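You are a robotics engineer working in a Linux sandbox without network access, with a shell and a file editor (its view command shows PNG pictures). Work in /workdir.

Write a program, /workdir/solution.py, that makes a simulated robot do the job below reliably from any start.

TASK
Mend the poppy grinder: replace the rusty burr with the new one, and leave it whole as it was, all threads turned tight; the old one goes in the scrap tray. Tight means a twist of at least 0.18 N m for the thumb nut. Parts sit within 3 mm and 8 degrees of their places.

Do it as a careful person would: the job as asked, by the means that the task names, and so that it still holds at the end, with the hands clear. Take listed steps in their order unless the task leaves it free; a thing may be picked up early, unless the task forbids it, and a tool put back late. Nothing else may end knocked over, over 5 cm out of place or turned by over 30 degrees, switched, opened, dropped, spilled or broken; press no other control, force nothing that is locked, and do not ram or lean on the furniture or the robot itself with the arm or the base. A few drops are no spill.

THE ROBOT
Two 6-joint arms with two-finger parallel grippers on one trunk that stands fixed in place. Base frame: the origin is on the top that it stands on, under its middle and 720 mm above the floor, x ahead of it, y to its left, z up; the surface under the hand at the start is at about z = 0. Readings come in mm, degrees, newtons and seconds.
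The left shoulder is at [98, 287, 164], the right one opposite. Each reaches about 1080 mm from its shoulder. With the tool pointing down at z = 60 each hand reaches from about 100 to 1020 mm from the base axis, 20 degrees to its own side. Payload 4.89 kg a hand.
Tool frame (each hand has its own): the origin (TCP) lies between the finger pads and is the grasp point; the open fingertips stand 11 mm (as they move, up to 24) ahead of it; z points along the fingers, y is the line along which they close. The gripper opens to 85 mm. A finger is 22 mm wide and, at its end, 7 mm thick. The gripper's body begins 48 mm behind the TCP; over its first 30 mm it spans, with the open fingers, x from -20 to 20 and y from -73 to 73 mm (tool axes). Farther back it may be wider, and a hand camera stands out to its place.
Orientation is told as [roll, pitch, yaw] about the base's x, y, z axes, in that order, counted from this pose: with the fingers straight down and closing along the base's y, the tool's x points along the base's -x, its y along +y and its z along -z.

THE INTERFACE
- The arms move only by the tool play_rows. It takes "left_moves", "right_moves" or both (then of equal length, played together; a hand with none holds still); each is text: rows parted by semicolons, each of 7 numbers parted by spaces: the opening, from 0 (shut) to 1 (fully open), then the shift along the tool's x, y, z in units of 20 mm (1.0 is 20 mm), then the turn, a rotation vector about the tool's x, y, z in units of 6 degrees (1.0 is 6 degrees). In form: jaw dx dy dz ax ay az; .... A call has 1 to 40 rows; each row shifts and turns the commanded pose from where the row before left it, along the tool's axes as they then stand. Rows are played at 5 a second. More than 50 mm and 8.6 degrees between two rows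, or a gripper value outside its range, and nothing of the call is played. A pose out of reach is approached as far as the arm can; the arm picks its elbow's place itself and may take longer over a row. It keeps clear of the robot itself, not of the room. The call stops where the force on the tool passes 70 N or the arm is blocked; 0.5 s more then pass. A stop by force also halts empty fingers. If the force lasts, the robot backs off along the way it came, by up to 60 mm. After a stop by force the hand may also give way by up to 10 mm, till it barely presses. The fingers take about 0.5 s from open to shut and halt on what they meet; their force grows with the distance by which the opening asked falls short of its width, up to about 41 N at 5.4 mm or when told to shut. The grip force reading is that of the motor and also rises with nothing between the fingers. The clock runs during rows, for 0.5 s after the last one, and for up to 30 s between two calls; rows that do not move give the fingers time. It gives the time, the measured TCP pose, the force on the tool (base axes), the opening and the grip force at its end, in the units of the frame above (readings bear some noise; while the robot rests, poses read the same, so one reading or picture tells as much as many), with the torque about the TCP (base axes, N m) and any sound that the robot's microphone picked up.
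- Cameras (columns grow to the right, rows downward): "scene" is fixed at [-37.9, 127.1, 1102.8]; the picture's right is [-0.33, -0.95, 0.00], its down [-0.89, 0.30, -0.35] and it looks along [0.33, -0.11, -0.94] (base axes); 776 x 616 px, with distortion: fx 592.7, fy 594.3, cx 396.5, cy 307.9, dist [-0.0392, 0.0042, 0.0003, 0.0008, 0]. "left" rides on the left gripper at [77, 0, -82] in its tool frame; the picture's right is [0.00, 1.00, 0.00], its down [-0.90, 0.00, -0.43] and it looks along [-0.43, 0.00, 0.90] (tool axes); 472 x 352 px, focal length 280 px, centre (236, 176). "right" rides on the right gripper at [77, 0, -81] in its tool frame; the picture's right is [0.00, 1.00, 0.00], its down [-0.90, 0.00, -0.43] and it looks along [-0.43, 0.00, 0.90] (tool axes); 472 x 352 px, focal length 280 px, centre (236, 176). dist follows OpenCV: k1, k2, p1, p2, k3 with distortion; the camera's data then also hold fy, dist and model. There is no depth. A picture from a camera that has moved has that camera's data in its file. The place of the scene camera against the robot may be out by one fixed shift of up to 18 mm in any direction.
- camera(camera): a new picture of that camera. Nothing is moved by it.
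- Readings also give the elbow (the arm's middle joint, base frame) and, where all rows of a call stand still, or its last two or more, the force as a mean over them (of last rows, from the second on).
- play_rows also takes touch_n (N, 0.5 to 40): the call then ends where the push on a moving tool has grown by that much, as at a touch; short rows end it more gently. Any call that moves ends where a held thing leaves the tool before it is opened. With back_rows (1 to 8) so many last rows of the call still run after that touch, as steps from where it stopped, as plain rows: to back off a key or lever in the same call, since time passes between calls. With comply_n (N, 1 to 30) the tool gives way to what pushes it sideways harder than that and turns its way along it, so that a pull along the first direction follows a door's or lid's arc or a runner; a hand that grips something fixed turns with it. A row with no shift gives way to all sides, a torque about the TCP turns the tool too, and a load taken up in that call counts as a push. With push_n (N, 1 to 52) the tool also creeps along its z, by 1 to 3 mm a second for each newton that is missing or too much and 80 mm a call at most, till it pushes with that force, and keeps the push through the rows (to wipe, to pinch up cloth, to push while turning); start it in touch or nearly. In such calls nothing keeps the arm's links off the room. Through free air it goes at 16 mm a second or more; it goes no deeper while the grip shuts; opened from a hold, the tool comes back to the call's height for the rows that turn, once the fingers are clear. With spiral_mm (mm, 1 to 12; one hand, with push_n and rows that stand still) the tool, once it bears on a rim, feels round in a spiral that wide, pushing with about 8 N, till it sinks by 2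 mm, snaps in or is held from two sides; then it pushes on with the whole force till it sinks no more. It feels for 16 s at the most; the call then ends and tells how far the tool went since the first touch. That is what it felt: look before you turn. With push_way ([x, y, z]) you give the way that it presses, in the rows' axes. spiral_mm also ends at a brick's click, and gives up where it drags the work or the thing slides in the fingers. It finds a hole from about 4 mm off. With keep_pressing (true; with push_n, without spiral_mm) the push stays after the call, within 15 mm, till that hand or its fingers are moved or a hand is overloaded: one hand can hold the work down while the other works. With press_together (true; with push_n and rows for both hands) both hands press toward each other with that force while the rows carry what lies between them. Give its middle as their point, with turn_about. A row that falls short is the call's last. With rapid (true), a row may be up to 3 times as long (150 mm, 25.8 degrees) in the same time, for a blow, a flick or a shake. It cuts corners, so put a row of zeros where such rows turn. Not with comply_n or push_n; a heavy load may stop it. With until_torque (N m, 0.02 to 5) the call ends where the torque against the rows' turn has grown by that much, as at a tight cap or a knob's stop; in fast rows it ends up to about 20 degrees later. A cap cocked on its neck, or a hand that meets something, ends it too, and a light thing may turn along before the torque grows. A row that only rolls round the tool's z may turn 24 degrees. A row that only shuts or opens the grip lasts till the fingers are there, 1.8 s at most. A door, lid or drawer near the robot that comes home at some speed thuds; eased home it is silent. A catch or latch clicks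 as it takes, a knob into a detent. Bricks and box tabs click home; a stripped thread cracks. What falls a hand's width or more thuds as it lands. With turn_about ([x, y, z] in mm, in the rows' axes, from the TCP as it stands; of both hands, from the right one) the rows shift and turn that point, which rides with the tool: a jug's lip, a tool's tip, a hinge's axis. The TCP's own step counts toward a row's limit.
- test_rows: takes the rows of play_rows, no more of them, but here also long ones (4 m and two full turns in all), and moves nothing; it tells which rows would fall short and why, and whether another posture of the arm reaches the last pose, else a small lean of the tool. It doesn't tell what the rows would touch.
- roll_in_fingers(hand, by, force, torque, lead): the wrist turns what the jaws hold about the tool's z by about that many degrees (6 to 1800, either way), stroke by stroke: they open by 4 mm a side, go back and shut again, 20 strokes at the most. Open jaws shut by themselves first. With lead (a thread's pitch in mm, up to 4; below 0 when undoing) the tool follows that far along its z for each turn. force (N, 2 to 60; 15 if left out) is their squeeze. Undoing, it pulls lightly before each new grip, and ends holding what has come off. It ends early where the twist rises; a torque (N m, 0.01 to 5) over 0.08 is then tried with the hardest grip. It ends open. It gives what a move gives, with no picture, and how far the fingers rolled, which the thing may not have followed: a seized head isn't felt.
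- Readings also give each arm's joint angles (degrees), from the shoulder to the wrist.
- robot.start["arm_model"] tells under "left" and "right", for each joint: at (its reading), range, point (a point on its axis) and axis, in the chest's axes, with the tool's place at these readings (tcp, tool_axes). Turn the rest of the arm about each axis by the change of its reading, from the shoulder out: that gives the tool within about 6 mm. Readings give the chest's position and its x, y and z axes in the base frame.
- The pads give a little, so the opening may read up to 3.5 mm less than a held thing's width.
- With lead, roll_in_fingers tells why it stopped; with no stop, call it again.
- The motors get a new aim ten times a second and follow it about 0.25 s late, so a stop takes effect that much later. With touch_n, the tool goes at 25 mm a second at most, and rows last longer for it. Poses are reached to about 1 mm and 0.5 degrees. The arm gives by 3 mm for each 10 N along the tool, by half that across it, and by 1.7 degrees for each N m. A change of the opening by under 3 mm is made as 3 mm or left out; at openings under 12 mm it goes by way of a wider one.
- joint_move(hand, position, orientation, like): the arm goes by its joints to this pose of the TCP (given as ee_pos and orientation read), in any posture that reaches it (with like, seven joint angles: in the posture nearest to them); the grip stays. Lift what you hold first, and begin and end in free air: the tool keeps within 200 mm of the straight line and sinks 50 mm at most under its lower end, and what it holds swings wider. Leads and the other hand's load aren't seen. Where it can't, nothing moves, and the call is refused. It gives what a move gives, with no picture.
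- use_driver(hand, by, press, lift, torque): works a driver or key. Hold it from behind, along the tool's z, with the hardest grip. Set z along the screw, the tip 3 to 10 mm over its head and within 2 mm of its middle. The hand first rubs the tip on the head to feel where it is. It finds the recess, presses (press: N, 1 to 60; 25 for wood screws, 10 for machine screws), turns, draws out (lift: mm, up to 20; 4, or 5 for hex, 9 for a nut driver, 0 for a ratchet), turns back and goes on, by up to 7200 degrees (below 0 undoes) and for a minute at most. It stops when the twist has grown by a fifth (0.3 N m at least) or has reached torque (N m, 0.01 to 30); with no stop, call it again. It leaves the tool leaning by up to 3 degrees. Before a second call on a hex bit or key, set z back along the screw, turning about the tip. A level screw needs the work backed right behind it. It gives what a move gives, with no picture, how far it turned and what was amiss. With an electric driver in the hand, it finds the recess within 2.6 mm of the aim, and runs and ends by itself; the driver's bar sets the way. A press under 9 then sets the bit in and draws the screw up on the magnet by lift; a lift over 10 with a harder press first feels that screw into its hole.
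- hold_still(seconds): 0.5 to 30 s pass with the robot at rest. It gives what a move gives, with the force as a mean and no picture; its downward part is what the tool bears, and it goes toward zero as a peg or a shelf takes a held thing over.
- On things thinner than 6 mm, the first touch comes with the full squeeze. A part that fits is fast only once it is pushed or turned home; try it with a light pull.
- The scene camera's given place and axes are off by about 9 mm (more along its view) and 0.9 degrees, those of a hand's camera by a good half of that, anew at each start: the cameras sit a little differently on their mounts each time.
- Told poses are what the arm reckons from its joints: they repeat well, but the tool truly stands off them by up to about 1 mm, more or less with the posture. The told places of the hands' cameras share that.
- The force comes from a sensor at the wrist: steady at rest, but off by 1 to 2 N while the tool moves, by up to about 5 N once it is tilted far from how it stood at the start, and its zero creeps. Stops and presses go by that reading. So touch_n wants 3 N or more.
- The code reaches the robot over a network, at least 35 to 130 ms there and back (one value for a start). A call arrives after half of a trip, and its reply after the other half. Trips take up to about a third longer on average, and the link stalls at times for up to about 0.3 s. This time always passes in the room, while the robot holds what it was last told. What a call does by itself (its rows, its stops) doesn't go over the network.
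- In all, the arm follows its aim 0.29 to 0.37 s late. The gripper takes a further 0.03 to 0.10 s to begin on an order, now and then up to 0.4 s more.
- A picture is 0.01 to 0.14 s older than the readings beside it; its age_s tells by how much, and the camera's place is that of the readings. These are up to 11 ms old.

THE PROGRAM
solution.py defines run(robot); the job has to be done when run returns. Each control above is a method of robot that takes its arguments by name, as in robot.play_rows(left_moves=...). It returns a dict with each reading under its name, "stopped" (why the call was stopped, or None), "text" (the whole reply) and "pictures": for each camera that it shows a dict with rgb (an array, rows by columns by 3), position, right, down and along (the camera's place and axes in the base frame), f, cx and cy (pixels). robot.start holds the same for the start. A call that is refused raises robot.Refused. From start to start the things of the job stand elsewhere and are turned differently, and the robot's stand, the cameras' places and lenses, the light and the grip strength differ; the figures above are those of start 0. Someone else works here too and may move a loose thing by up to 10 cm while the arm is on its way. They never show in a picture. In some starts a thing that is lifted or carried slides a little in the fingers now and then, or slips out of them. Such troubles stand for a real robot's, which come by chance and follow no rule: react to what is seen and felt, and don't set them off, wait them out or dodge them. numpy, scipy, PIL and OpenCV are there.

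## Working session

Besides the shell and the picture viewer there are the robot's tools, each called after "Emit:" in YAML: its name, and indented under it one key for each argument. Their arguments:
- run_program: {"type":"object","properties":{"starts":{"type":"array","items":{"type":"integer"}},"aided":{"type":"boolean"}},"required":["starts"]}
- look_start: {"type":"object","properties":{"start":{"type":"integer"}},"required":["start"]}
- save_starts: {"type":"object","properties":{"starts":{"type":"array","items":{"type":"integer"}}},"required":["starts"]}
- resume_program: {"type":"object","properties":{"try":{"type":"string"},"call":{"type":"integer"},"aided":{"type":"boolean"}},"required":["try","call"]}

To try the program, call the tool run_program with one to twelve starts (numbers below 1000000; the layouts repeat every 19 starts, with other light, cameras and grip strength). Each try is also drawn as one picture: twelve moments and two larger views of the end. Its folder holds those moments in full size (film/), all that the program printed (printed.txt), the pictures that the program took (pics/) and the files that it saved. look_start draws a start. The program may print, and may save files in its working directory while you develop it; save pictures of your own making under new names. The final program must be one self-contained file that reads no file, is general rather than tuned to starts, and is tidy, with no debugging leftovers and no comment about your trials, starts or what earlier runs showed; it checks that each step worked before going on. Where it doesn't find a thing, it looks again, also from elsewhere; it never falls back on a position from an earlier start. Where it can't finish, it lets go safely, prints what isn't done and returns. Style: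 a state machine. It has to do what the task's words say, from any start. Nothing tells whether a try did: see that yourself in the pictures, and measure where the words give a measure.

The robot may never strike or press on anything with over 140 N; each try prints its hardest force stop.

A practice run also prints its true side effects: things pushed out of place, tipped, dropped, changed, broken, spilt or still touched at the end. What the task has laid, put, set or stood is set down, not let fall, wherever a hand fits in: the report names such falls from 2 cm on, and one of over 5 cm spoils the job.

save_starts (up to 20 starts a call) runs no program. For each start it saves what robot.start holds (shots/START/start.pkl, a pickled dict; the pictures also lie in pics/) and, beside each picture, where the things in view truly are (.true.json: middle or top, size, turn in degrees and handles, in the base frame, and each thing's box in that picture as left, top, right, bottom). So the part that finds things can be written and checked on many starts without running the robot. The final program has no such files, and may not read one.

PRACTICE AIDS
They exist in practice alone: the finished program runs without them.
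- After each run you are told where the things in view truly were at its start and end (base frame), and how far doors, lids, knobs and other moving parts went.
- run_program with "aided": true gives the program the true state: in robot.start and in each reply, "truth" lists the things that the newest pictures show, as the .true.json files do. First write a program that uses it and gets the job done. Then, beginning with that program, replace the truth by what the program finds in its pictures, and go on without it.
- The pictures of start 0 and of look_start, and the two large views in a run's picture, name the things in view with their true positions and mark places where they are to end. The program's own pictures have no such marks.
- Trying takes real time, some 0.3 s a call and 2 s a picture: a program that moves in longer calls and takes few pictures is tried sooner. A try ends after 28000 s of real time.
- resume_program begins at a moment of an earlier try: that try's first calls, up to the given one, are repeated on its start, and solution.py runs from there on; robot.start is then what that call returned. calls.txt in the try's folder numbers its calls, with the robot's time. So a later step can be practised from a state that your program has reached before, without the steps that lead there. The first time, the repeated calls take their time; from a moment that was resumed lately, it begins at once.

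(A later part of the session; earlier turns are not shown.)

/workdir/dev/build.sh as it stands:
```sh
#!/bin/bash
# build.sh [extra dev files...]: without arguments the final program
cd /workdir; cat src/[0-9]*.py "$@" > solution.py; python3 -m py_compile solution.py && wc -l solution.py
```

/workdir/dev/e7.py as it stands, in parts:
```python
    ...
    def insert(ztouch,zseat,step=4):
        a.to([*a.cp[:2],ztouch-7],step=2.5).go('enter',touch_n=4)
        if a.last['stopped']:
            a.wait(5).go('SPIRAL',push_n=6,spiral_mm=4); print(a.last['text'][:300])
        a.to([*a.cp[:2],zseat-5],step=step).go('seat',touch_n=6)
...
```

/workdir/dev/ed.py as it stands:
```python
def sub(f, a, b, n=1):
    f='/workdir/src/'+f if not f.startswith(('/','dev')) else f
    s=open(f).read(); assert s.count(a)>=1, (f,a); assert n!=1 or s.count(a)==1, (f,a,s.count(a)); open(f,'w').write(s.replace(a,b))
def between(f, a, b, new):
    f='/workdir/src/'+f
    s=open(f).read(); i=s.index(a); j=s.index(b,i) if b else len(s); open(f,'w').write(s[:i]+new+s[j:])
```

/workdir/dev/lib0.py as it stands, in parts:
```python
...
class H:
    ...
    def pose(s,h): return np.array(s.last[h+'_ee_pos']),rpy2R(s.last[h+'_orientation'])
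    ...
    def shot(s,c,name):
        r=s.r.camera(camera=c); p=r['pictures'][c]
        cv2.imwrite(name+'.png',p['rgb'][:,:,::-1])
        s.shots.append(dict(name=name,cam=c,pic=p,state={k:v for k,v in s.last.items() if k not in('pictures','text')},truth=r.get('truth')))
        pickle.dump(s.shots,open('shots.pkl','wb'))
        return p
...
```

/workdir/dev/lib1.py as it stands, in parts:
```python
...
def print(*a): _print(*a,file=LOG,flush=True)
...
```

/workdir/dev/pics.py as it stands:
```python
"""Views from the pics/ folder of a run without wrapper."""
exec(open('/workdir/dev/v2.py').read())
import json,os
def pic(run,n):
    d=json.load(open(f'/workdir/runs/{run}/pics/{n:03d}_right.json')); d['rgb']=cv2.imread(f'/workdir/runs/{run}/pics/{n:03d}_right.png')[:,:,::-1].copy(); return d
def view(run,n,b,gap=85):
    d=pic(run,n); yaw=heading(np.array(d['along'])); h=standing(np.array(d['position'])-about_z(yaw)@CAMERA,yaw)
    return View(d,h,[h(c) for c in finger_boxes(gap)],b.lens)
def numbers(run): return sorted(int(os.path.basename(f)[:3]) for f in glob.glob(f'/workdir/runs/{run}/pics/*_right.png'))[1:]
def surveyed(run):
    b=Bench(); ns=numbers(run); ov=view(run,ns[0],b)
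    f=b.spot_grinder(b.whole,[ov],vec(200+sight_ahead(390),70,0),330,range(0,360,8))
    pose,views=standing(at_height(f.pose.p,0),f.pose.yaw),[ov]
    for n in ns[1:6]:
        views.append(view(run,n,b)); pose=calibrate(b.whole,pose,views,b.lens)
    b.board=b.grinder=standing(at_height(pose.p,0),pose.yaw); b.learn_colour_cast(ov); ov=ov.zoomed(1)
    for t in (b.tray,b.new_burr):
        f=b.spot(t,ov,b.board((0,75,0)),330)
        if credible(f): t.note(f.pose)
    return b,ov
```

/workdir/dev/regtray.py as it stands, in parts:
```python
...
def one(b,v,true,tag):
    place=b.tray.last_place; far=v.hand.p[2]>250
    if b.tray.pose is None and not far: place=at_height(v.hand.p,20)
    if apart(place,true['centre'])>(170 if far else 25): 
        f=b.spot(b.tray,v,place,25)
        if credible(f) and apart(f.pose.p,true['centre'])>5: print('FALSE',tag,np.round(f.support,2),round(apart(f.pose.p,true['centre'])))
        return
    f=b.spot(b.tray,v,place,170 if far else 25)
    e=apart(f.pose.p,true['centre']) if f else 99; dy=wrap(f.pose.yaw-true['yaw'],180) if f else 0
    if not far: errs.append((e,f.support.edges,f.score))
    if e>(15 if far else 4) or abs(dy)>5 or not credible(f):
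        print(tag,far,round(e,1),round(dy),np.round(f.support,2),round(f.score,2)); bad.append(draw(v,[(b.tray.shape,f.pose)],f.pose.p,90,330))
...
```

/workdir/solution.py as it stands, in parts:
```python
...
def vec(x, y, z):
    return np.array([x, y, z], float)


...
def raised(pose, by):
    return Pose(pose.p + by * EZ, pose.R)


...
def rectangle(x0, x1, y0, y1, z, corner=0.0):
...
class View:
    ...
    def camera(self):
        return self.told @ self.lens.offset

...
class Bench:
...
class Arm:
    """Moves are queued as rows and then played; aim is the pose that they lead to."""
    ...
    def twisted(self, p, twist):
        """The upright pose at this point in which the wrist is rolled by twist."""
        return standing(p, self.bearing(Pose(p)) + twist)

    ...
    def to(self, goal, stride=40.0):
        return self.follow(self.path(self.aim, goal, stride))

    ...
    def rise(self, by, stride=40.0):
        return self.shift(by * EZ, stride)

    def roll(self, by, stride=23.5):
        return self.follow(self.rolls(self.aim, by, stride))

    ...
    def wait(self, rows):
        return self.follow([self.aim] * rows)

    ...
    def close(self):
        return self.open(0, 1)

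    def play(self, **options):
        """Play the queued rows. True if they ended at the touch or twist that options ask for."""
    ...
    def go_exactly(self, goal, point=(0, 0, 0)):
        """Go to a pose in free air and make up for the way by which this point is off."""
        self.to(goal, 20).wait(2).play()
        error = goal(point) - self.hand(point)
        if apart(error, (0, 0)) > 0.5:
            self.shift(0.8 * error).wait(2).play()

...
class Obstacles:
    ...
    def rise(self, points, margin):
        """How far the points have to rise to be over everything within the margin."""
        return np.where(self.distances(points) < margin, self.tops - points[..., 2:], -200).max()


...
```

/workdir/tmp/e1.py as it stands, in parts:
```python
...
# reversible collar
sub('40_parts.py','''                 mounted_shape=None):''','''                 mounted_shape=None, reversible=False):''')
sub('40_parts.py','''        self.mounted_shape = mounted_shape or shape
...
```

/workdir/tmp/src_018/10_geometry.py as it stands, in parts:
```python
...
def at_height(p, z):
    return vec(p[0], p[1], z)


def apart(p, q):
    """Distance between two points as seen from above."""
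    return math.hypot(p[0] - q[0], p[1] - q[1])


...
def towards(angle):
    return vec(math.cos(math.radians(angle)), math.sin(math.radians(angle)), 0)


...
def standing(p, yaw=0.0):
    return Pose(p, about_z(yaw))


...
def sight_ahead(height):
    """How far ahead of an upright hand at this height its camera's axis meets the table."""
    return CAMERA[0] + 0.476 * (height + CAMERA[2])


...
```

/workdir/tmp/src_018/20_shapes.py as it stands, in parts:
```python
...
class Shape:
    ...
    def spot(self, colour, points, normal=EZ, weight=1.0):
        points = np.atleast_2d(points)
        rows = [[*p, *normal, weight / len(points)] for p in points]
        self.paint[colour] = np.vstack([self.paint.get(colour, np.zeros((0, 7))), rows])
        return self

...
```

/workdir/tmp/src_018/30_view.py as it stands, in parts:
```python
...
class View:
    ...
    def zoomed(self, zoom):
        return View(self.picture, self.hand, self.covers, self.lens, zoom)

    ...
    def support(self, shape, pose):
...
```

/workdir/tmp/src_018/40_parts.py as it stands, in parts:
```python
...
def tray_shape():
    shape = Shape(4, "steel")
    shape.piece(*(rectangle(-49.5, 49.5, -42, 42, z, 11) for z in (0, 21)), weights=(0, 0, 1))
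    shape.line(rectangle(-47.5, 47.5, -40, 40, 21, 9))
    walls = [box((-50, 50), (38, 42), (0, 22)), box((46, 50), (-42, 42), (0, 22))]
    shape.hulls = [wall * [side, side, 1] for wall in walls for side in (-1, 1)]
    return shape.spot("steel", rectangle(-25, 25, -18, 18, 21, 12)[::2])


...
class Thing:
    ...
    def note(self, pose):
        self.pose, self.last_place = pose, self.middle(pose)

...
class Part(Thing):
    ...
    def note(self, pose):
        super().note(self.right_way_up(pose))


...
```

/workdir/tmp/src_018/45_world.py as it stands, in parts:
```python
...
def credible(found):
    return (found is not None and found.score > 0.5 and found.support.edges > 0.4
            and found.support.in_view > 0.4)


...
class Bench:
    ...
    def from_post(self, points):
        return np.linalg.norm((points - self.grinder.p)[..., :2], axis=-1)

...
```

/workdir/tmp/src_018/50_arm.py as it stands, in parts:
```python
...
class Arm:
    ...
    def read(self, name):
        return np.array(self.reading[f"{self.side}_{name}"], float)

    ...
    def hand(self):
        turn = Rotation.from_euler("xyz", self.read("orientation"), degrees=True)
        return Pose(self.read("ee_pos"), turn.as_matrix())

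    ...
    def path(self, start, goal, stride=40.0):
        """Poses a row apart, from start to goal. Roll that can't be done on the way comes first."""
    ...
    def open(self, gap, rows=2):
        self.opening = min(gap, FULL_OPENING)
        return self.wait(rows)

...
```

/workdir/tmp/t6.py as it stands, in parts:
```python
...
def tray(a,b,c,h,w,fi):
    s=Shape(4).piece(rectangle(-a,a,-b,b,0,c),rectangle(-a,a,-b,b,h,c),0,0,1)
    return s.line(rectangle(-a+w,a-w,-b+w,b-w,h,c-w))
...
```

View /workdir/tmp/o.png

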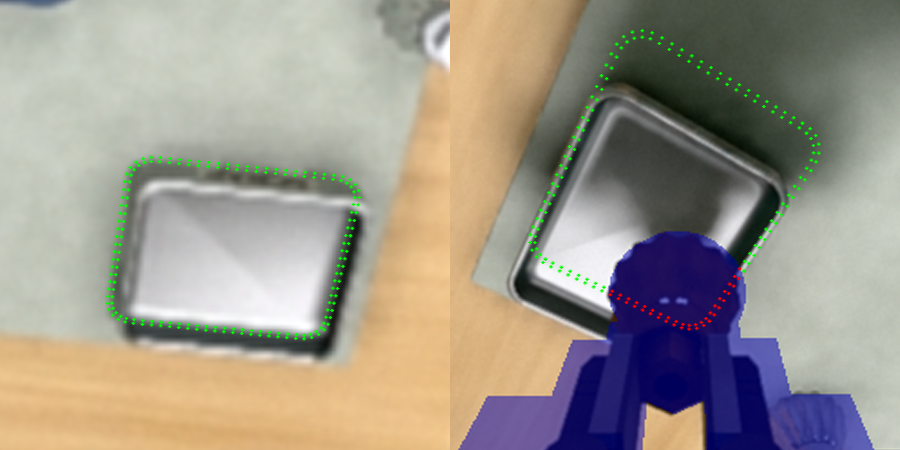

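```bash
cd /workdir && python3 - <<'E'
import sys; sys.path.insert(0,'dev')
from ed import *
sub('dev/regtray.py',"    if b.tray.pose is None and not far: place=at_height(v.hand.p,20)\n","    if b.tray.pose is None: place=at_height(v.hand.p+far*sight_ahead(290)*towards(v.hand.yaw),20)\n")
E
for w in 1 0.03; do cat > tmp/w$w.py <<E
_ts=tray_shape
def tray_shape():
    s=_ts(); s.paint['steel'][:,6]*=$w; return s
E
(python3 dev/regtray.py tmp/w$w.py > tmp/w$w.txt 2>&1 &) ; done; sleep 1; while pgrep -f regtray >/dev/null; do sleep 2; done; tail -n 25 tmp/w1.txt tmp/w0.03.txt
```

```text
==> tmp/w1.txt <==
('013_start121', 155, 'take_stock') False 8.5 -87 [0.49 0.96 1.  ] 0.68
('013_start123', 19, 'scrap') False 26.1 -89 [0.25 0.87 0.83] 0.5
('014_start118', 126, 'inspect') False 5.4 0 [0.64 0.78 1.  ] 0.69
('014_start119', 124, 'take_stock') False 11.4 0 [0.58 0.89 1.  ] 0.71
('014_start119', 193, 'inspect') False 10.5 0 [0.61 0.91 1.  ] 0.73
('016_start131', 37, 'take_stock') False 4.0 -2 [0.55 0.66 1.  ] 0.59
('016_start132', 103, 'inspect') False 8.9 -2 [0.51 0.97 1.  ] 0.69
('016_start135', 27, 'take_stock') False 1.2 0 [0.73 0.12 1.  ] 0.48
('016_start135', 51, 'take_stock') False 1.3 0 [0.65 0.11 1.  ] 0.44
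('017_start142', 99, 'inspect') False 9.0 1 [0.5  0.92 1.  ] 0.67
('017_start146', 24, 'take_stock') False 5.3 -2 [0.62 0.97 1.  ] 0.76
('017_start146', 40, 'scrap') False 4.3 -2 [0.68 0.7  0.8 ] 0.69
('017_start146', 42, 'scrap') False 4.2 -2 [0.59 0.68 1.  ] 0.63
('017_start150', 70, 'scrap') False 4.6 0 [0.67 0.62 0.76] 0.65
018_start306 False 22.5 1 [0.41 0.81 0.8 ] 0.57
221 bad 15 err pct [ 1.   2.7 11.2] edges [0.25 0.5  0.64 0.78] score [0.44 0.5  0.67 0.77] cpu 29

==> tmp/w0.03.txt <==
('013_start122', 36, 'scrap') False 4.4 1 [0.58 0.75 1.  ] 0.65
('016_start131', 37, 'take_stock') False 4.0 -2 [0.55 0.7  1.  ] 0.61
('017_start146', 40, 'scrap') False 4.3 -2 [0.68 0.84 0.8 ] 0.75
221 bad 3 err pct [1.  2.5 3.9] edges [0.52 0.56 0.67 0.78] score [0.58 0.63 0.74 0.84] cpu 27
```

```bash
cd /workdir && cat > dev/regtray2.py <<'E'
exec(open('/workdir/dev/pics.py').read())
import re,time
if len(sys.argv)>1: exec(open(sys.argv[1]).read())
rng=np.random.default_rng(0); neg=[];ov=[];far=[]
for f in sorted(glob.glob('/workdir/runs/01[2-7]_*/log.txt')):
    run=f.split('/')[-2]
    if run.startswith('015'): continue
    N=len(glob.glob(f'/workdir/runs/{run}/v_*.pkl'))
    b7,_=shot(run,9); _,v=shot(run,1); v.lens=b7.lens; v=v.zoomed(1)
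    t=[x for x in v.d['truth'] if x['name']=='scrap tray' and 'centre' in x]
    b7.tray.pose=None; b7.new_burr.pose=None; s=b7.spot(b7.tray,v,b7.board((0,75,0)),330)
    if t: ov.append((apart(s.pose.p,t[0]['centre']),credible(s),s.score))
    else: print('ov no tray',run,credible(s))
    for n in rng.choice(np.arange(10,N+1),min(8,N-10),replace=False):
        b,v=shot(run,int(n))
        if v.d['load'] or v.hand.tilt>10 or b.tray.pose is None: continue
        t=[x for x in v.d['truth'] if x['name']=='scrap tray' and 'centre' in x]
        true=t[0]['centre'] if t else b.tray.pose.p
        if v.hand.p[2]>250:
            place=at_height(v.hand.p+sight_ahead(290)*towards(v.hand.yaw),20); b.tray.pose=None
            if t and apart(place,true)<140:
                s=b.spot(b.tray,v,place,170); far.append((apart(s.pose.p,true),s.score))
            continue
        place=at_height(v.hand.p,20)
        if apart(place,true)<30: place=place+rng.uniform(45,80)*towards(rng.uniform(0,360))
        if b.from_post(place)<90: continue
        b.tray.note(standing(at_height(place,12),b.tray.pose.yaw)); s=b.spot(b.tray,v,place,25)
        if apart(s.pose.p,true)>8:
            neg.append((s.support.edges,s.score,credible(s)))
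            if credible(s): print('FALSE',run,n,np.round(s.support,2),round(s.score,2),round(apart(s.pose.p,true)))
ov,neg,far=map(np.array,(ov,neg,far))
print('overview',len(ov),'err',np.percentile(ov[:,0],[50,90,100]).round(),'credible',ov[:,1].sum(),'min score',ov[:,2].min().round(2))
print('far',len(far),'ok',((far[:,0]<20)&(far[:,1]>.42)).sum())
print('neg',len(neg),'credible',neg[:,2].sum(),'edges',np.percentile(neg[:,0],[50,90,99,100]).round(2),'score',np.percentile(neg[:,1],[50,90,99,100]).round(2))
E
for w in 1 0.03; do (python3 dev/regtray2.py tmp/w$w.py > tmp/w$w.txt 2>&1 &) ; done; sleep 1; while pgrep -f regtray2.py >/dev/null; do sleep 2; done; tail -n 25 tmp/w1.txt tmp/w0.03.txt
```

```text
==> tmp/w1.txt <==
Traceback (most recent call last):
  File "/workdir/dev/regtray2.py", line 10, in <module>
    t=[x for x in v.d['truth'] if x['name']=='scrap tray' and 'centre' in x]
                  ^^^
AttributeError: 'View' object has no attribute 'd'

==> tmp/w0.03.txt <==
Traceback (most recent call last):
  File "/workdir/dev/regtray2.py", line 10, in <module>
    t=[x for x in v.d['truth'] if x['name']=='scrap tray' and 'centre' in x]
                  ^^^
AttributeError: 'View' object has no attribute 'd'
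```

```bash
cd /workdir && sed -i 's/v.lens=b7.lens; v=v.zoomed(1)/v.lens=b7.lens; d=v.d; v=v.zoomed(1); v.d=d/' dev/regtray2.py; python3 dev/regtray2.py tmp/w1.py > tmp/w1.txt 2>&1 & cd /workdir; sleep 0.5; python3 dev/regtray2.py tmp/w0.03.py > tmp/w0.03.txt 2>&1; wait; tail -n 25 tmp/w1.txt tmp/w0.03.txt
```

```text
==> tmp/w1.txt <==
ov no tray 013_start121 True
ov no tray 013_start122 True
ov no tray 014_start118 True
ov no tray 014_start119 True
ov no tray 014_start122 True
FALSE 014_start122 74 [0.52 0.53 1.  ] 0.52 10
ov no tray 014_start124 True
ov no tray 014_start125 True
ov no tray 014_start127 True
ov no tray 014_start129 True
ov no tray 016_start131 True
ov no tray 016_start134 True
ov no tray 016_start137 True
ov no tray 016_start138 True
ov no tray 016_start140 True
ov no tray 016_start141 True
ov no tray 017_start134 True
ov no tray 017_start143 True
ov no tray 017_start144 True
ov no tray 017_start146 True
ov no tray 017_start148 True
ov no tray 017_start150 True
overview 28 err [ 3.  6. 14.] credible 28.0 min score 0.52
far 3 ok 3
neg 176 credible 1.0 edges [0.16 0.28 0.38 0.52] score [0.17 0.29 0.52 0.61]

==> tmp/w0.03.txt <==
ov no tray 013_start121 True
ov no tray 013_start122 True
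ov no tray 014_start118 True
ov no tray 014_start119 True
ov no tray 014_start122 True
FALSE 014_start122 74 [0.52 0.64 1.  ] 0.57 10
ov no tray 014_start124 True
ov no tray 014_start125 True
ov no tray 014_start127 True
ov no tray 014_start129 True
ov no tray 016_start131 True
ov no tray 016_start134 True
ov no tray 016_start137 True
ov no tray 016_start138 True
ov no tray 016_start140 True
ov no tray 016_start141 True
ov no tray 017_start134 True
ov no tray 017_start143 True
ov no tray 017_start144 True
ov no tray 017_start146 True
ov no tray 017_start148 True
ov no tray 017_start150 True
overview 28 err [ 3.  6. 14.] credible 28.0 min score 0.76
far 3 ok 3
neg 176 credible 2.0 edges [0.18 0.3  0.4  0.52] score [0.18 0.31 0.48 0.57]
```

```bash
cd /workdir && grep FALSE tmp/w0.03.txt tmp/w1.txt; grep "ov no tray" tmp/w0.03.txt | grep -c False;  grep "ov no tray" tmp/w1.txt | grep -c False
```

```text
tmp/w0.03.txt:FALSE 013_start113 68 [0.47 0.57 0.86] 0.51 33
tmp/w0.03.txt:FALSE 014_start122 74 [0.52 0.64 1.  ] 0.57 10
tmp/w1.txt:FALSE 014_start122 74 [0.52 0.53 1.  ] 0.52 10
0
0
```

```bash
cd /workdir && python3 - <<'E'
import sys; sys.path.insert(0,'dev')
from ed import *
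sub('40_parts.py','''def tray_shape():
''','''def tray_shape():
    """Its floor mirrors what is over it, so the rim counts for more than the colour."""
''')
sub('40_parts.py','rectangle(-25, 25, -18, 18, 21, 12)[::2])','rectangle(-25, 25, -18, 18, 21, 12)[::2], weight=0.03)')
E
python3 dev/mock.py | grep -c Done && dev/build.sh && rm -rf tmp/src_019 && cp -r src tmp/src_019 && md5sum solution.py && python3 dev/regtray.py | tail -1
```

```text
4
2251 solution.py
b068764d2c9cf11150fa384def01550a  solution.py
221 bad 3 err pct [1.  2.5 3.9] edges [0.52 0.56 0.67 0.78] score [0.58 0.63 0.74 0.84] cpu 27
```

Emit:
run_program:
  starts: [312,313,314,315,316,317,318,319,320,321,324,325]

```text
start 312: the program ran to its end; ended at 451 s after 236 calls; force stops 0; side effects: none; picture: runs/019_start312/film.png
truly, at the start (base frame, mm): new burr middle [254.0, 254.0, 37.0], turned 43.0 degrees; poppy grinder crank middle [248.0, 9.0, 96.0], turned -90.0 degrees; thrust collar middle [248.0, 50.0, 95.0], turned -90.0 degrees; thumb nut middle [248.0, 50.0, 110.0], turned -90.0 degrees; rusty burr middle [248.0, 50.0, 64.0], turned -90.0 degrees; scrap tray top [419.0, 205.0, 16.0], turned -90.0 degrees; poppy grinder board middle [323.0, 50.0, 6.0], turned -90.0 degrees; scrap tray middle [419.0, 205.0, 23.0], turned -90.0 degrees; poppy grinder middle [243.0, 50.0, 62.0], turned -90.0 degrees; poppy grinder leaflet middle [546.0, -414.0, 133.0], turned -93.0 degrees
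truly, at the end (base frame, mm): new burr middle [249.0, 51.0, 63.0], turned 30.0 degrees; poppy grinder crank middle [248.0, 9.0, 96.0], turned -91.0 degrees; thumb nut middle [248.0, 50.0, 110.0], turned -14.0 degrees; rusty burr middle [419.0, 204.0, 41.0], turned -90.0 degrees; scrap tray top [419.0, 205.0, 16.0], turned -90.0 degrees; poppy grinder middle [243.0, 50.0, 62.0], turned -90.0 degrees; poppy grinder board middle [324.0, 50.0, 6.0], turned -90.0 degrees; scrap tray middle [419.0, 205.0, 23.0], turned -90.0 degrees
MOUNT: stopped in row 11 (right hand): the held thing left the tool; the commanded pose is now the measured one
Done: the new burr is in, the thumb nut is tightened to 0.28 N m and the rusty burr is in the scrap tray.

start 313: the program ran to its end; ended at 371 s after 184 calls; force stops 0; side effects: none; picture: runs/019_start313/film.png
truly, at the start (base frame, mm): new burr middle [301.0, 231.0, 37.0], turned -73.0 degrees; poppy grinder crank middle [236.0, 21.0, 96.0], turned -84.0 degrees; thrust collar middle [231.0, 62.0, 95.0], turned -84.0 degrees; thumb nut middle [231.0, 62.0, 110.0], turned -84.0 degrees; rusty burr middle [231.0, 62.0, 64.0], turned -84.0 degrees; scrap tray top [383.0, 235.0, 16.0], turned -84.0 degrees; poppy grinder board middle [306.0, 70.0, 6.0], turned -84.0 degrees; poppy grinder middle [226.0, 61.0, 62.0], turned -84.0 degrees; scrap tray middle [383.0, 235.0, 23.0], turned -84.0 degrees
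truly, at the end (base frame, mm): new burr middle [231.0, 63.0, 63.0], turned -24.0 degrees; poppy grinder crank middle [235.0, 21.0, 96.0], turned -85.0 degrees; thrust collar middle [231.0, 63.0, 95.0], turned -65.0 degrees; thumb nut middle [231.0, 62.0, 110.0], turned -14.0 degrees; rusty burr middle [383.0, 234.0, 41.0], turned -90.0 degrees; scrap tray top [383.0, 235.0, 16.0], turned -84.0 degrees; poppy grinder middle [226.0, 62.0, 62.0], turned -84.0 degrees; poppy grinder board middle [306.0, 71.0, 6.0], turned -84.0 degrees; scrap tray middle [383.0, 235.0, 23.0], turned -84.0 degrees
Done: the new burr is in, the thumb nut is tightened to 0.28 N m and the rusty burr is in the scrap tray.

start 314: the program ran to its end; ended at 393 s after 185 calls; force stops 0; side effects: none; picture: runs/019_start314/film.png
truly, at the start (base frame, mm): new burr middle [356.0, 327.0, 37.0], turned 142.0 degrees; poppy grinder crank middle [293.0, 114.0, 96.0], turned -90.0 degrees; thrust collar middle [293.0, 156.0, 95.0], turned -90.0 degrees; thumb nut middle [293.0, 156.0, 110.0], turned -90.0 degrees; rusty burr middle [293.0, 156.0, 64.0], turned -90.0 degrees; scrap tray top [463.0, 311.0, 16.0], turned -90.0 degrees; poppy grinder middle [288.0, 156.0, 62.0], turned -90.0 degrees; poppy grinder board middle [368.0, 156.0, 6.0], turned -90.0 degrees; scrap tray middle [463.0, 311.0, 23.0], turned -90.0 degrees
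truly, at the end (base frame, mm): new burr middle [293.0, 156.0, 63.0], turned -91.0 degrees; poppy grinder crank middle [292.0, 115.0, 96.0], turned -92.0 degrees; thrust collar middle [293.0, 156.0, 95.0], turned -16.0 degrees; thumb nut middle [293.0, 156.0, 110.0], turned -32.0 degrees; rusty burr middle [462.0, 310.0, 41.0], turned -90.0 degrees; scrap tray top [463.0, 311.0, 16.0], turned -90.0 degrees; poppy grinder middle [288.0, 156.0, 62.0], turned -90.0 degrees; poppy grinder board middle [368.0, 156.0, 6.0], turned -90.0 degrees; scrap tray middle [463.0, 311.0, 23.0], turned -90.0 degrees
Done: the new burr is in, the thumb nut is tightened to 0.28 N m and the rusty burr is in the scrap tray.

start 315: the program ran to its end; ended at 388 s after 184 calls; force stops 0; side effects: none; picture: runs/019_start315/film.png
truly, at the start (base frame, mm): new burr middle [231.0, 289.0, 37.0], turned 61.0 degrees; poppy grinder crank middle [288.0, 112.0, 96.0], turned -87.0 degrees; thrust collar middle [285.0, 154.0, 95.0], turned -87.0 degrees; thumb nut middle [285.0, 154.0, 110.0], turned -87.0 degrees; rusty burr middle [285.0, 154.0, 64.0], turned -87.0 degrees; scrap tray top [403.0, 316.0, 16.0], turned -113.0 degrees; scrap tray middle [403.0, 316.0, 23.0], turned -113.0 degrees; poppy grinder middle [280.0, 153.0, 62.0], turned -87.0 degrees; poppy grinder board middle [360.0, 158.0, 6.0], turned -87.0 degrees
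truly, at the end (base frame, mm): new burr middle [285.0, 154.0, 63.0], turned 93.0 degrees; poppy grinder crank middle [286.0, 113.0, 96.0], turned -89.0 degrees; thumb nut middle [285.0, 154.0, 110.0], turned -41.0 degrees; rusty burr middle [402.0, 316.0, 41.0], turned -90.0 degrees; scrap tray top [403.0, 316.0, 16.0], turned -113.0 degrees; poppy grinder middle [280.0, 154.0, 62.0], turned -87.0 degrees; poppy grinder board middle [360.0, 158.0, 6.0], turned -87.0 degrees; scrap tray middle [403.0, 316.0, 23.0], turned -113.0 degrees
Done: the new burr is in, the thumb nut is tightened to 0.28 N m and the rusty burr is in the scrap tray.

start 316: the program ran to its end; ended at 414 s after 202 calls; force stops 0; side effects: none; picture: runs/019_start316/film.png
truly, at the start (base frame, mm): new burr middle [292.0, 237.0, 31.0], turned 4.0 degrees; poppy grinder crank middle [207.0, -38.0, 96.0], turned -94.0 degrees; thrust collar middle [210.0, 3.0, 95.0], turned -94.0 degrees; thumb nut middle [210.0, 3.0, 110.0], turned -94.0 degrees; rusty burr middle [210.0, 3.0, 64.0], turned -94.0 degrees; scrap tray top [390.0, 146.0, 16.0], turned -94.0 degrees; scrap tray middle [390.0, 146.0, 23.0], turned -94.0 degrees; poppy grinder board middle [284.0, -2.0, 6.0], turned -94.0 degrees
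truly, at the end (base frame, mm): new burr middle [209.0, 4.0, 63.0], turned 85.0 degrees; poppy grinder crank middle [204.0, -38.0, 96.0], turned -96.0 degrees; thrust collar middle [209.0, 4.0, 95.0], turned -77.0 degrees; thumb nut middle [209.0, 3.0, 110.0], turned 3.0 degrees; rusty burr middle [387.0, 146.0, 41.0], turned -90.0 degrees; scrap tray top [390.0, 146.0, 16.0], turned -94.0 degrees; poppy grinder middle [204.0, 4.0, 62.0], turned -94.0 degrees; poppy grinder board middle [284.0, -2.0, 6.0], turned -94.0 degrees; scrap tray middle [390.0, 146.0, 23.0], turned -94.0 degrees
Done: the new burr is in, the thumb nut is tightened to 0.28 N m and the rusty burr is in the scrap tray.

start 317: the program ran to its end; ended at 410 s after 215 calls; force stops 0; side effects: none; picture: runs/019_start317/film.png
truly, at the start (base frame, mm): new burr middle [226.0, 310.0, 37.0], turned -10.0 degrees; poppy grinder crank middle [212.0, 54.0, 96.0], turned -87.0 degrees; thrust collar middle [210.0, 96.0, 95.0], turned -87.0 degrees; thumb nut middle [210.0, 96.0, 110.0], turned -87.0 degrees; rusty burr middle [210.0, 96.0, 64.0], turned -87.0 degrees; scrap tray top [372.0, 259.0, 16.0], turned -87.0 degrees; poppy grinder board middle [285.0, 99.0, 6.0], turned -87.0 degrees; poppy grinder middle [205.0, 96.0, 62.0], turned -87.0 degrees; scrap tray middle [372.0, 259.0, 23.0], turned -87.0 degrees
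truly, at the end (base frame, mm): new burr middle [210.0, 96.0, 63.0], turned -28.0 degrees; poppy grinder crank middle [211.0, 55.0, 96.0], turned -89.0 degrees; thrust collar middle [210.0, 96.0, 95.0], turned 5.0 degrees; thumb nut middle [210.0, 96.0, 110.0], turned -26.0 degrees; rusty burr middle [371.0, 257.0, 41.0], turned -89.0 degrees; scrap tray top [372.0, 259.0, 16.0], turned -87.0 degrees; poppy grinder middle [205.0, 96.0, 62.0], turned -87.0 degrees; poppy grinder board middle [285.0, 100.0, 6.0], turned -87.0 degrees; scrap tray middle [372.0, 259.0, 23.0], turned -87.0 degrees
PUT_ASIDE: stopped in row 9 (right hand): the held thing left the tool; the commanded pose is now the measured one
Done: the new burr is in, the thumb nut is tightened to 0.28 N m and the rusty burr is in the scrap tray.

start 318: the program ran to its end; ended at 379 s after 184 calls; force stops 0; side effects: none; picture: runs/019_start318/film.png
truly, at the start (base frame, mm): new burr middle [132.0, 184.0, 37.0], turned -67.0 degrees; poppy grinder crank middle [157.0, -6.0, 96.0], turned -93.0 degrees; thrust collar middle [159.0, 36.0, 95.0], turned -93.0 degrees; thumb nut middle [159.0, 36.0, 110.0], turned -93.0 degrees; rusty burr middle [159.0, 36.0, 64.0], turned -93.0 degrees; scrap tray top [276.0, 249.0, 16.0], turned -14.0 degrees; poppy grinder board middle [234.0, 32.0, 6.0], turned -93.0 degrees; scrap tray middle [276.0, 249.0, 23.0], turned -14.0 degrees; poppy grinder middle [154.0, 36.0, 62.0], turned -93.0 degrees
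truly, at the end (base frame, mm): new burr middle [159.0, 36.0, 63.0], turned -94.0 degrees; poppy grinder crank middle [156.0, -5.0, 96.0], turned -95.0 degrees; thrust collar middle [159.0, 36.0, 95.0], turned -54.0 degrees; thumb nut middle [159.0, 36.0, 110.0], turned -20.0 degrees; rusty burr middle [276.0, 238.0, 41.0], turned -90.0 degrees; scrap tray top [277.0, 249.0, 16.0], turned -14.0 degrees; poppy grinder middle [154.0, 36.0, 62.0], turned -93.0 degrees; poppy grinder board middle [234.0, 32.0, 6.0], turned -93.0 degrees; scrap tray middle [277.0, 249.0, 23.0], turned -14.0 degrees
Done: the new burr is in, the thumb nut is tightened to 0.28 N m and the rusty burr is in the scrap tray.

start 319: the program ran to its end; ended at 478 s after 253 calls; force stops 0; side effects: none; picture: runs/019_start319/film.png
truly, at the start (base frame, mm): new burr middle [285.0, 187.0, 37.0], turned -168.0 degrees; poppy grinder crank middle [265.0, 34.0, 96.0], turned -91.0 degrees; thrust collar middle [266.0, 76.0, 95.0], turned -91.0 degrees; thumb nut middle [266.0, 75.0, 110.0], turned -91.0 degrees; rusty burr middle [266.0, 75.0, 64.0], turned -91.0 degrees; scrap tray top [437.0, 229.0, 16.0], turned -91.0 degrees; scrap tray middle [437.0, 229.0, 23.0], turned -91.0 degrees; poppy grinder board middle [341.0, 75.0, 6.0], turned -91.0 degrees
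truly, at the end (base frame, mm): new burr middle [266.0, 76.0, 63.0], turned -91.0 degrees; poppy grinder crank middle [264.0, 34.0, 96.0], turned -93.0 degrees; thrust collar middle [266.0, 76.0, 95.0], turned -30.0 degrees; thumb nut middle [266.0, 75.0, 110.0], turned -140.0 degrees; rusty burr middle [435.0, 228.0, 41.0], turned -90.0 degrees; scrap tray top [438.0, 229.0, 16.0], turned -91.0 degrees; poppy grinder middle [261.0, 75.0, 62.0], turned -91.0 degrees; poppy grinder board middle [341.0, 75.0, 6.0], turned -91.0 degrees; scrap tray middle [438.0, 229.0, 23.0], turned -91.0 degrees
MOUNT: stopped in row 19 (right hand): the held thing left the tool; the commanded pose is now the measured one
Done: the new burr is in, the thumb nut is tightened to 0.28 N m and the rusty burr is in the scrap tray.

start 320: the program ran to its end; ended at 395 s after 185 calls; force stops 0; side effects: none; picture: runs/019_start320/film.png
truly, at the start (base frame, mm): new burr middle [217.0, 196.0, 37.0], turned -77.0 degrees; poppy grinder crank middle [223.0, -6.0, 96.0], turned -96.0 degrees; thrust collar middle [227.0, 36.0, 95.0], turned -96.0 degrees; thumb nut middle [227.0, 36.0, 110.0], turned -96.0 degrees; rusty burr middle [227.0, 36.0, 64.0], turned -96.0 degrees; scrap tray top [347.0, 234.0, 16.0], turned -149.0 degrees; poppy grinder board middle [302.0, 27.0, 6.0], turned -96.0 degrees
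truly, at the end (base frame, mm): new burr middle [227.0, 36.0, 63.0], turned -37.0 degrees; poppy grinder crank middle [222.0, -5.0, 96.0], turned -98.0 degrees; thrust collar middle [228.0, 36.0, 95.0], turned -34.0 degrees; thumb nut middle [227.0, 35.0, 110.0], turned -11.0 degrees; rusty burr middle [345.0, 225.0, 41.0], turned -90.0 degrees; scrap tray top [347.0, 234.0, 16.0], turned -149.0 degrees; poppy grinder middle [222.0, 36.0, 62.0], turned -96.0 degrees; poppy grinder board middle [302.0, 27.0, 6.0], turned -96.0 degrees; scrap tray middle [347.0, 234.0, 23.0], turned -149.0 degrees
Done: the new burr is in, the thumb nut is tightened to 0.28 N m and the rusty burr is in the scrap tray.

start 321: the program ran to its end; ended at 389 s after 185 calls; force stops 0; side effects: none; picture: runs/019_start321/film.png
truly, at the start (base frame, mm): new burr middle [208.0, -65.0, 37.0], turned -105.0 degrees; poppy grinder crank middle [260.0, 20.0, 96.0], turned -96.0 degrees; thumb nut middle [264.0, 61.0, 110.0], turned -96.0 degrees; rusty burr middle [264.0, 61.0, 64.0], turned -96.0 degrees; scrap tray top [404.0, 265.0, 16.0], turned 114.0 degrees; scrap tray middle [404.0, 265.0, 23.0], turned 114.0 degrees; poppy grinder board middle [339.0, 53.0, 6.0], turned -96.0 degrees
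truly, at the end (base frame, mm): new burr middle [264.0, 61.0, 63.0], turned -96.0 degrees; poppy grinder crank middle [259.0, 20.0, 96.0], turned -98.0 degrees; thumb nut middle [264.0, 61.0, 110.0], turned -66.0 degrees; rusty burr middle [402.0, 257.0, 41.0], turned -90.0 degrees; scrap tray top [404.0, 264.0, 16.0], turned 114.0 degrees; poppy grinder middle [259.0, 61.0, 62.0], turned -96.0 degrees; poppy grinder board middle [339.0, 53.0, 6.0], turned -96.0 degrees; scrap tray middle [404.0, 264.0, 23.0], turned 114.0 degrees
Done: the new burr is in, the thumb nut is tightened to 0.28 N m and the rusty burr is in the scrap tray.

start 324: the program ran to its end; ended at 430 s after 215 calls; force stops 0; side effects: none; picture: runs/019_start324/film.png
truly, at the start (base frame, mm): new burr middle [259.0, -15.0, 37.0], turned -25.0 degrees; poppy grinder crank middle [303.0, 54.0, 96.0], turned -97.0 degrees; thrust collar middle [308.0, 96.0, 95.0], turned -97.0 degrees; thumb nut middle [308.0, 96.0, 110.0], turned -97.0 degrees; rusty burr middle [308.0, 96.0, 64.0], turned -97.0 degrees; scrap tray top [495.0, 230.0, 16.0], turned -97.0 degrees; poppy grinder leaflet middle [500.0, -451.0, 133.0], turned -103.0 degrees; poppy grinder board middle [382.0, 87.0, 6.0], turned -97.0 degrees; scrap tray middle [495.0, 230.0, 23.0], turned -97.0 degrees; poppy grinder middle [303.0, 96.0, 62.0], turned -97.0 degrees
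truly, at the end (base frame, mm): new burr middle [308.0, 96.0, 63.0], turned 83.0 degrees; poppy grinder crank middle [302.0, 55.0, 96.0], turned -98.0 degrees; thrust collar middle [308.0, 96.0, 95.0], turned -90.0 degrees; thumb nut middle [308.0, 95.0, 110.0], turned -13.0 degrees; rusty burr middle [497.0, 230.0, 41.0], turned -90.0 degrees; scrap tray top [495.0, 230.0, 16.0], turned -97.0 degrees; poppy grinder middle [303.0, 96.0, 62.0], turned -97.0 degrees; poppy grinder board middle [382.0, 87.0, 6.0], turned -97.0 degrees; scrap tray middle [495.0, 230.0, 23.0], turned -97.0 degrees
MOUNT: stopped in row 4 (right hand): the held thing left the tool; the commanded pose is now the measured one
Done: the new burr is in, the thumb nut is tightened to 0.28 N m and the rusty burr is in the scrap tray.

start 325: the program ran to its end; ended at 382 s after 182 calls; force stops 0; side effects: none; picture: runs/019_start325/film.png
truly, at the start (base frame, mm): new burr middle [302.0, 216.0, 37.0], turned 63.0 degrees; poppy grinder crank middle [227.0, -31.0, 96.0], turned -97.0 degrees; thrust collar middle [232.0, 10.0, 95.0], turned -97.0 degrees; thumb nut middle [232.0, 10.0, 110.0], turned -97.0 degrees; rusty burr middle [232.0, 10.0, 64.0], turned -97.0 degrees; scrap tray top [420.0, 144.0, 16.0], turned -97.0 degrees; scrap tray middle [420.0, 144.0, 23.0], turned -97.0 degrees; poppy grinder board middle [307.0, 1.0, 6.0], turned -97.0 degrees
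truly, at the end (base frame, mm): new burr middle [232.0, 10.0, 63.0], turned 143.0 degrees; poppy grinder crank middle [227.0, -31.0, 96.0], turned -97.0 degrees; thrust collar middle [232.0, 10.0, 95.0], turned -80.0 degrees; thumb nut middle [232.0, 10.0, 110.0], turned -16.0 degrees; rusty burr middle [419.0, 142.0, 41.0], turned -90.0 degrees; scrap tray top [420.0, 144.0, 16.0], turned -97.0 degrees; poppy grinder middle [227.0, 11.0, 62.0], turned -97.0 degrees; poppy grinder board middle [307.0, 1.0, 6.0], turned -97.0 degrees; scrap tray middle [420.0, 144.0, 23.0], turned -97.0 degrees
Done: the new burr is in, the thumb nut is tightened to 0.28 N m and the rusty burr is in the scrap tray.
```

```bash
cd /workdir && cp solution.py tmp/final_019.py && python3 - <<'E'
exec(open('/workdir/dev/pics.py').read())
ims=[]
for r in sorted(glob.glob('/workdir/runs/019_*')):
    run=r.split('/')[-1]; ns=numbers(run)
    a=cv2.imread(f'{r}/pics/{ns[-2]:03d}_right.png')[0:250,130:342]; c=cv2.imread(f'{r}/pics/{ns[-1]:03d}_right.png')[50:300,130:342]
    im=np.hstack([a,c]); cv2.putText(im,run[-3:],(4,18),0,.6,(0,255,255),2); ims.append(im)
cv2.imwrite('/workdir/tmp/o.png',np.vstack([np.hstack(ims[i:i+4]) for i in (0,4,8)]))
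E
cat > dev/measure.py <<'E'


def run(robot):
    arm = Arm(robot, "right", Bench())
    def nut():
        t = robot.camera(camera="right")["truth"]
        return {x["name"]: (x["centre"], x["yaw"]) for x in t if "centre" in x and x["name"] in ("thumb nut", "thrust collar", "poppy grinder")}
    n = nut(); print(n)
    p = vec(*n["thumb nut"][0])
    hand = arm.twisted(at_height(p, 126.7), 0)
    arm.open(50).to(raised(hand, 40)).play(); arm.go_exactly(raised(hand, 25)); arm.rise(-25, 5).play(touch_n=7)
    arm.close().play(); arm.wait(3).play(); zero = arm.read("wrist_torque")[2]; print("gap", arm.gap, nut())
    for step in [-1.5] * 5 + [1.5] * 14:
        arm.roll(step).wait(2).play()
        print("%+.1f hand %.1f torque %.2f nut %s" % (step, arm.hand.yaw, arm.read("wrist_torque")[2] - zero, nut()["thumb nut"][1]))
    arm.open(50).rise(60).play()
E
dev/build.sh dev/measure.py; tail -2 runs/019_start315/calls.txt
```

```text
2267 solution.py
183 385.2 s camera
184 388.4 s play_rows
```

View /workdir/tmp/o.png

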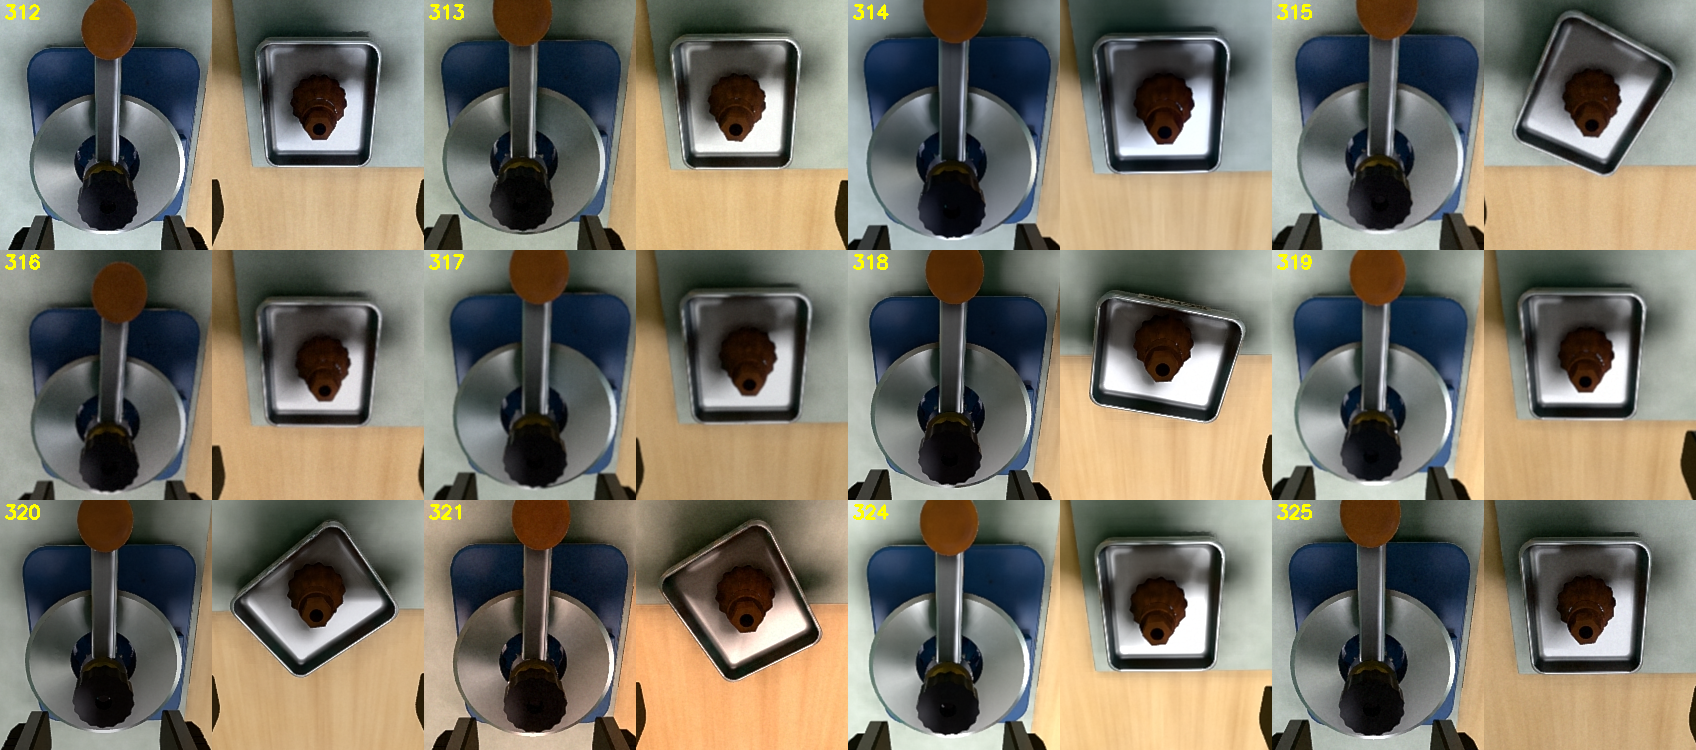

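Emit:
resume_program:
  try: "019_start315"
  call: 184
  aided: true

```text
start 315: the program ran to its end; ended at 427 s after 47 calls; force stops 0; side effects: none; picture: runs/020_start315/film.png
truly, at the start (base frame, mm): new burr middle [231.0, 289.0, 37.0], turned 61.0 degrees; poppy grinder crank middle [288.0, 112.0, 96.0], turned -87.0 degrees; thrust collar middle [285.0, 154.0, 95.0], turned -87.0 degrees; thumb nut middle [285.0, 154.0, 110.0], turned -87.0 degrees; rusty burr middle [285.0, 154.0, 64.0], turned -87.0 degrees; scrap tray top [403.0, 316.0, 16.0], turned -113.0 degrees; scrap tray middle [403.0, 316.0, 23.0], turned -113.0 degrees; poppy grinder middle [280.0, 153.0, 62.0], turned -87.0 degrees; poppy grinder board middle [360.0, 158.0, 6.0], turned -87.0 degrees
truly, at the end (base frame, mm): new burr middle [285.0, 154.0, 63.0], turned 93.0 degrees; poppy grinder crank middle [287.0, 113.0, 96.0], turned -88.0 degrees; thrust collar middle [285.0, 154.0, 95.0], turned -26.0 degrees; thumb nut middle [285.0, 154.0, 110.0], turned -41.0 degrees; rusty burr middle [402.0, 316.0, 41.0], turned -90.0 degrees; scrap tray top [403.0, 316.0, 16.0], turned -113.0 degrees; poppy grinder middle [280.0, 154.0, 62.0], turned -87.0 degrees; poppy grinder board middle [360.0, 158.0, 6.0], turned -87.0 degrees; scrap tray middle [403.0, 316.0, 23.0], turned -113.0 degrees
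{'thrust collar': ([286.0, 154.0, 95.0], -29.0), 'thumb nut': ([285.0, 154.0, 110.0], -41.0), 'poppy grinder': ([280.0, 154.0, 62.0], -87.0)}
gap 31.6 {'thrust collar': ([286.0, 154.0, 95.0], -29.0), 'thumb nut': ([285.0, 154.0, 110.0], -41.0), 'poppy grinder': ([280.0, 154.0, 62.0], -87.0)}
-1.5 hand 54.7 torque 0.12 nut -42.0
-1.5 hand 53.4 torque 0.15 nut -43.0
-1.5 hand 51.6 torque 0.14 nut -45.0
-1.5 hand 50.3 torque 0.08 nut -46.0
-1.5 hand 48.6 torque 0.09 nut -48.0
+1.5 hand 49.5 torque -0.28 nut -47.0
+1.5 hand 51.1 torque -0.28 nut -46.0
+1.5 hand 52.5 torque -0.20 nut -46.0
+1.5 hand 54.2 torque -0.21 nut -45.0
+1.5 hand 55.6 torque -0.17 nut -44.0
+1.5 hand 57.0 torque -0.17 nut -44.0
+1.5 hand 58.7 torque -0.21 nut -43.0
+1.5 hand 60.2 torque -0.20 nut -43.0
+1.5 hand 61.6 torque -0.16 nut -42.0
+1.5 hand 63.2 torque -0.21 nut -42.0
+1.5 hand 64.6 torque -0.15 nut -42.0
+1.5 hand 66.1 torque -0.11 nut -41.0
+1.5 hand 67.6 torque -0.11 nut -41.0
+1.5 hand 68.9 torque -0.23 nut -41.0
```

```bash
cd /workdir && for r in runs/00[2-6]*; do echo "== $r"; wc -l $r/printed.txt; grep -i -n "torque\|twist" $r/printed.txt | cut -c1-330 | tail -8; done; grep -h -B3 -A2 "torque=0.28" runs/017_start14[2-4]/log.txt | cut -c1-200
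cat > dev/measure.py <<'E'


def run(robot):
    arm = Arm(robot, "right", Bench())
    def nut():
        t = robot.camera(camera="right")["truth"]
        return {x["name"]: (x["centre"], x["yaw"]) for x in t if "centre" in x and x["name"] in ("thumb nut", "thrust collar", "poppy grinder")}
    def say(tag):
        n = nut(); print("%s hand %.1f Tz %.2f nut %s grinder %s %s %s" % (tag, arm.hand.yaw, arm.read("wrist_torque")[2], n["thumb nut"][1], n.get("poppy grinder", [0, 0])[1], (arm.reading["stopped"] or "")[:22], arm.reading.get("sound", "")))
    p = vec(*nut()["thumb nut"][0])
    hand = arm.twisted(at_height(p, 126.7), 120)
    arm.open(50).to(raised(hand, 40)).play(); arm.go_exactly(raised(hand, 25)); arm.rise(-25, 5).play(touch_n=7)
    arm.wait(3).play(); say("free")
    arm.close().play(); arm.wait(3).play(); say("gripped")
    for limit in (0.12, 0.15, 0.18, 0.21, 0.24, 0.27, 0.30, 0.34, 0.38):
        arm.roll(-20, 1).play(until_torque=limit); say("until %.2f" % limit)
        arm.wait(3).play(); say("   rest")
        arm.open(44, 2).play(); arm.close().play(); arm.wait(3).play(); say("   regrip")
    arm.open(50).rise(60).play()
E
dev/build.sh dev/measure.py
```

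```text
== runs/002_start5
43 runs/002_start5/printed.txt
7:left_wrist_torque: [0.01, -0.06, 0.0]
15:right_wrist_torque: [0.01, 0.11, -0.02]
23:dict_keys(['stopped', 'text', 't', 'left_ee_pos', 'left_orientation', 'left_wrist_force', 'left_wrist_torque', 'left_finger_gap', 'left_finger_force', 'left_joint angles', 'left_elbow', 'right_ee_pos', 'right_orientation', 'right_wrist_force', 'right_wrist_torque', 'right_finger_gap', 'right_finger_force', 'right_joint angles
== runs/003_start5
42 runs/003_start5/printed.txt
== runs/004_start5
51 runs/004_start5/printed.txt
== runs/005_start5
66 runs/005_start5/printed.txt
== runs/006_start5
29 runs/006_start5/printed.txt
324 577.8 r14 230.6 62.5 126.6 | 0.1 0.0 -63.3 | F 0.1 -0.7 0.5 | Tz -0.11 | g 31.6 until_torque=0.12 the torque grew by the amount asked; the  
== tighten thumb nut
325 581.2 r12 231.5 60.9 126.3 | -0.1 -0.1 156.4 | F -0.1 0.1 0.0 | Tz 0.0 | g 45.2    
326 596.6 r1  230.6 61.8 125.8 | -0.2 -0.2 143.1 | F 0.2 -0.2 -0.1 | Tz -0.01 | g 46.4 hand=right,by=120,torque=0.28,lead=1.25 the twist at the wrist rose to the torqu  
327 598.6 r5  230.5 61.7 160.9 | -0.2 -0.2 143.1 | F 0.2 -0.1 -0.2 | Tz -0.01 | g 50.3    
== inspect thumb nut
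--
257 461.9 r14 293.1 156.4 126.5 | -0.2 0.0 -60.5 | F 0.6 0.1 -0.1 | Tz -0.14 | g 31.6 until_torque=0.12 the torque grew by the amount asked; the  
== tighten thumb nut
258 465.3 r12 293.2 155.7 126.6 | 0.1 -0.2 156.7 | F 0.3 -0.2 -0.3 | Tz -0.02 | g 44.3    
259 480.7 r1  293.3 156.2 126.3 | 0.1 -0.2 142.0 | F 0.0 -0.5 0.0 | Tz -0.03 | g 47.5 hand=right,by=120,torque=0.28,lead=1.25 the twist at the wrist rose to the torqu  
260 482.5 r5  293.0 155.9 162.0 | 0.0 -0.2 142.0 | F -0.1 -0.1 -0.5 | Tz -0.03 | g 50.8    
== inspect thumb nut
--
341 596.6 r14 285.6 153.8 127.8 | 0.0 0.1 -65.2 | F 0.0 0.4 0.2 | Tz -0.14 | g 29.6 until_torque=0.12 the torque grew by the amount asked; the  
== tighten thumb nut
342 600.1 r13 285.3 153.7 126.4 | 0.2 -0.1 156.3 | F 0.3 -0.4 -0.2 | Tz 0.01 | g 44.5    
343 614.7 r1  285.3 153.8 126.3 | 0.2 -0.1 148.9 | F 0.8 -0.3 0.0 | Tz 0.0 | g 44.5 hand=right,by=120,torque=0.28,lead=1.25 the twist at the wrist rose to the torqu  
344 616.6 r5  285.2 153.4 161.3 | 0.2 -0.1 148.9 | F 0.2 -0.3 -0.7 | Tz -0.01 | g 50.4    
== inspect thumb nut
2270 solution.py
```

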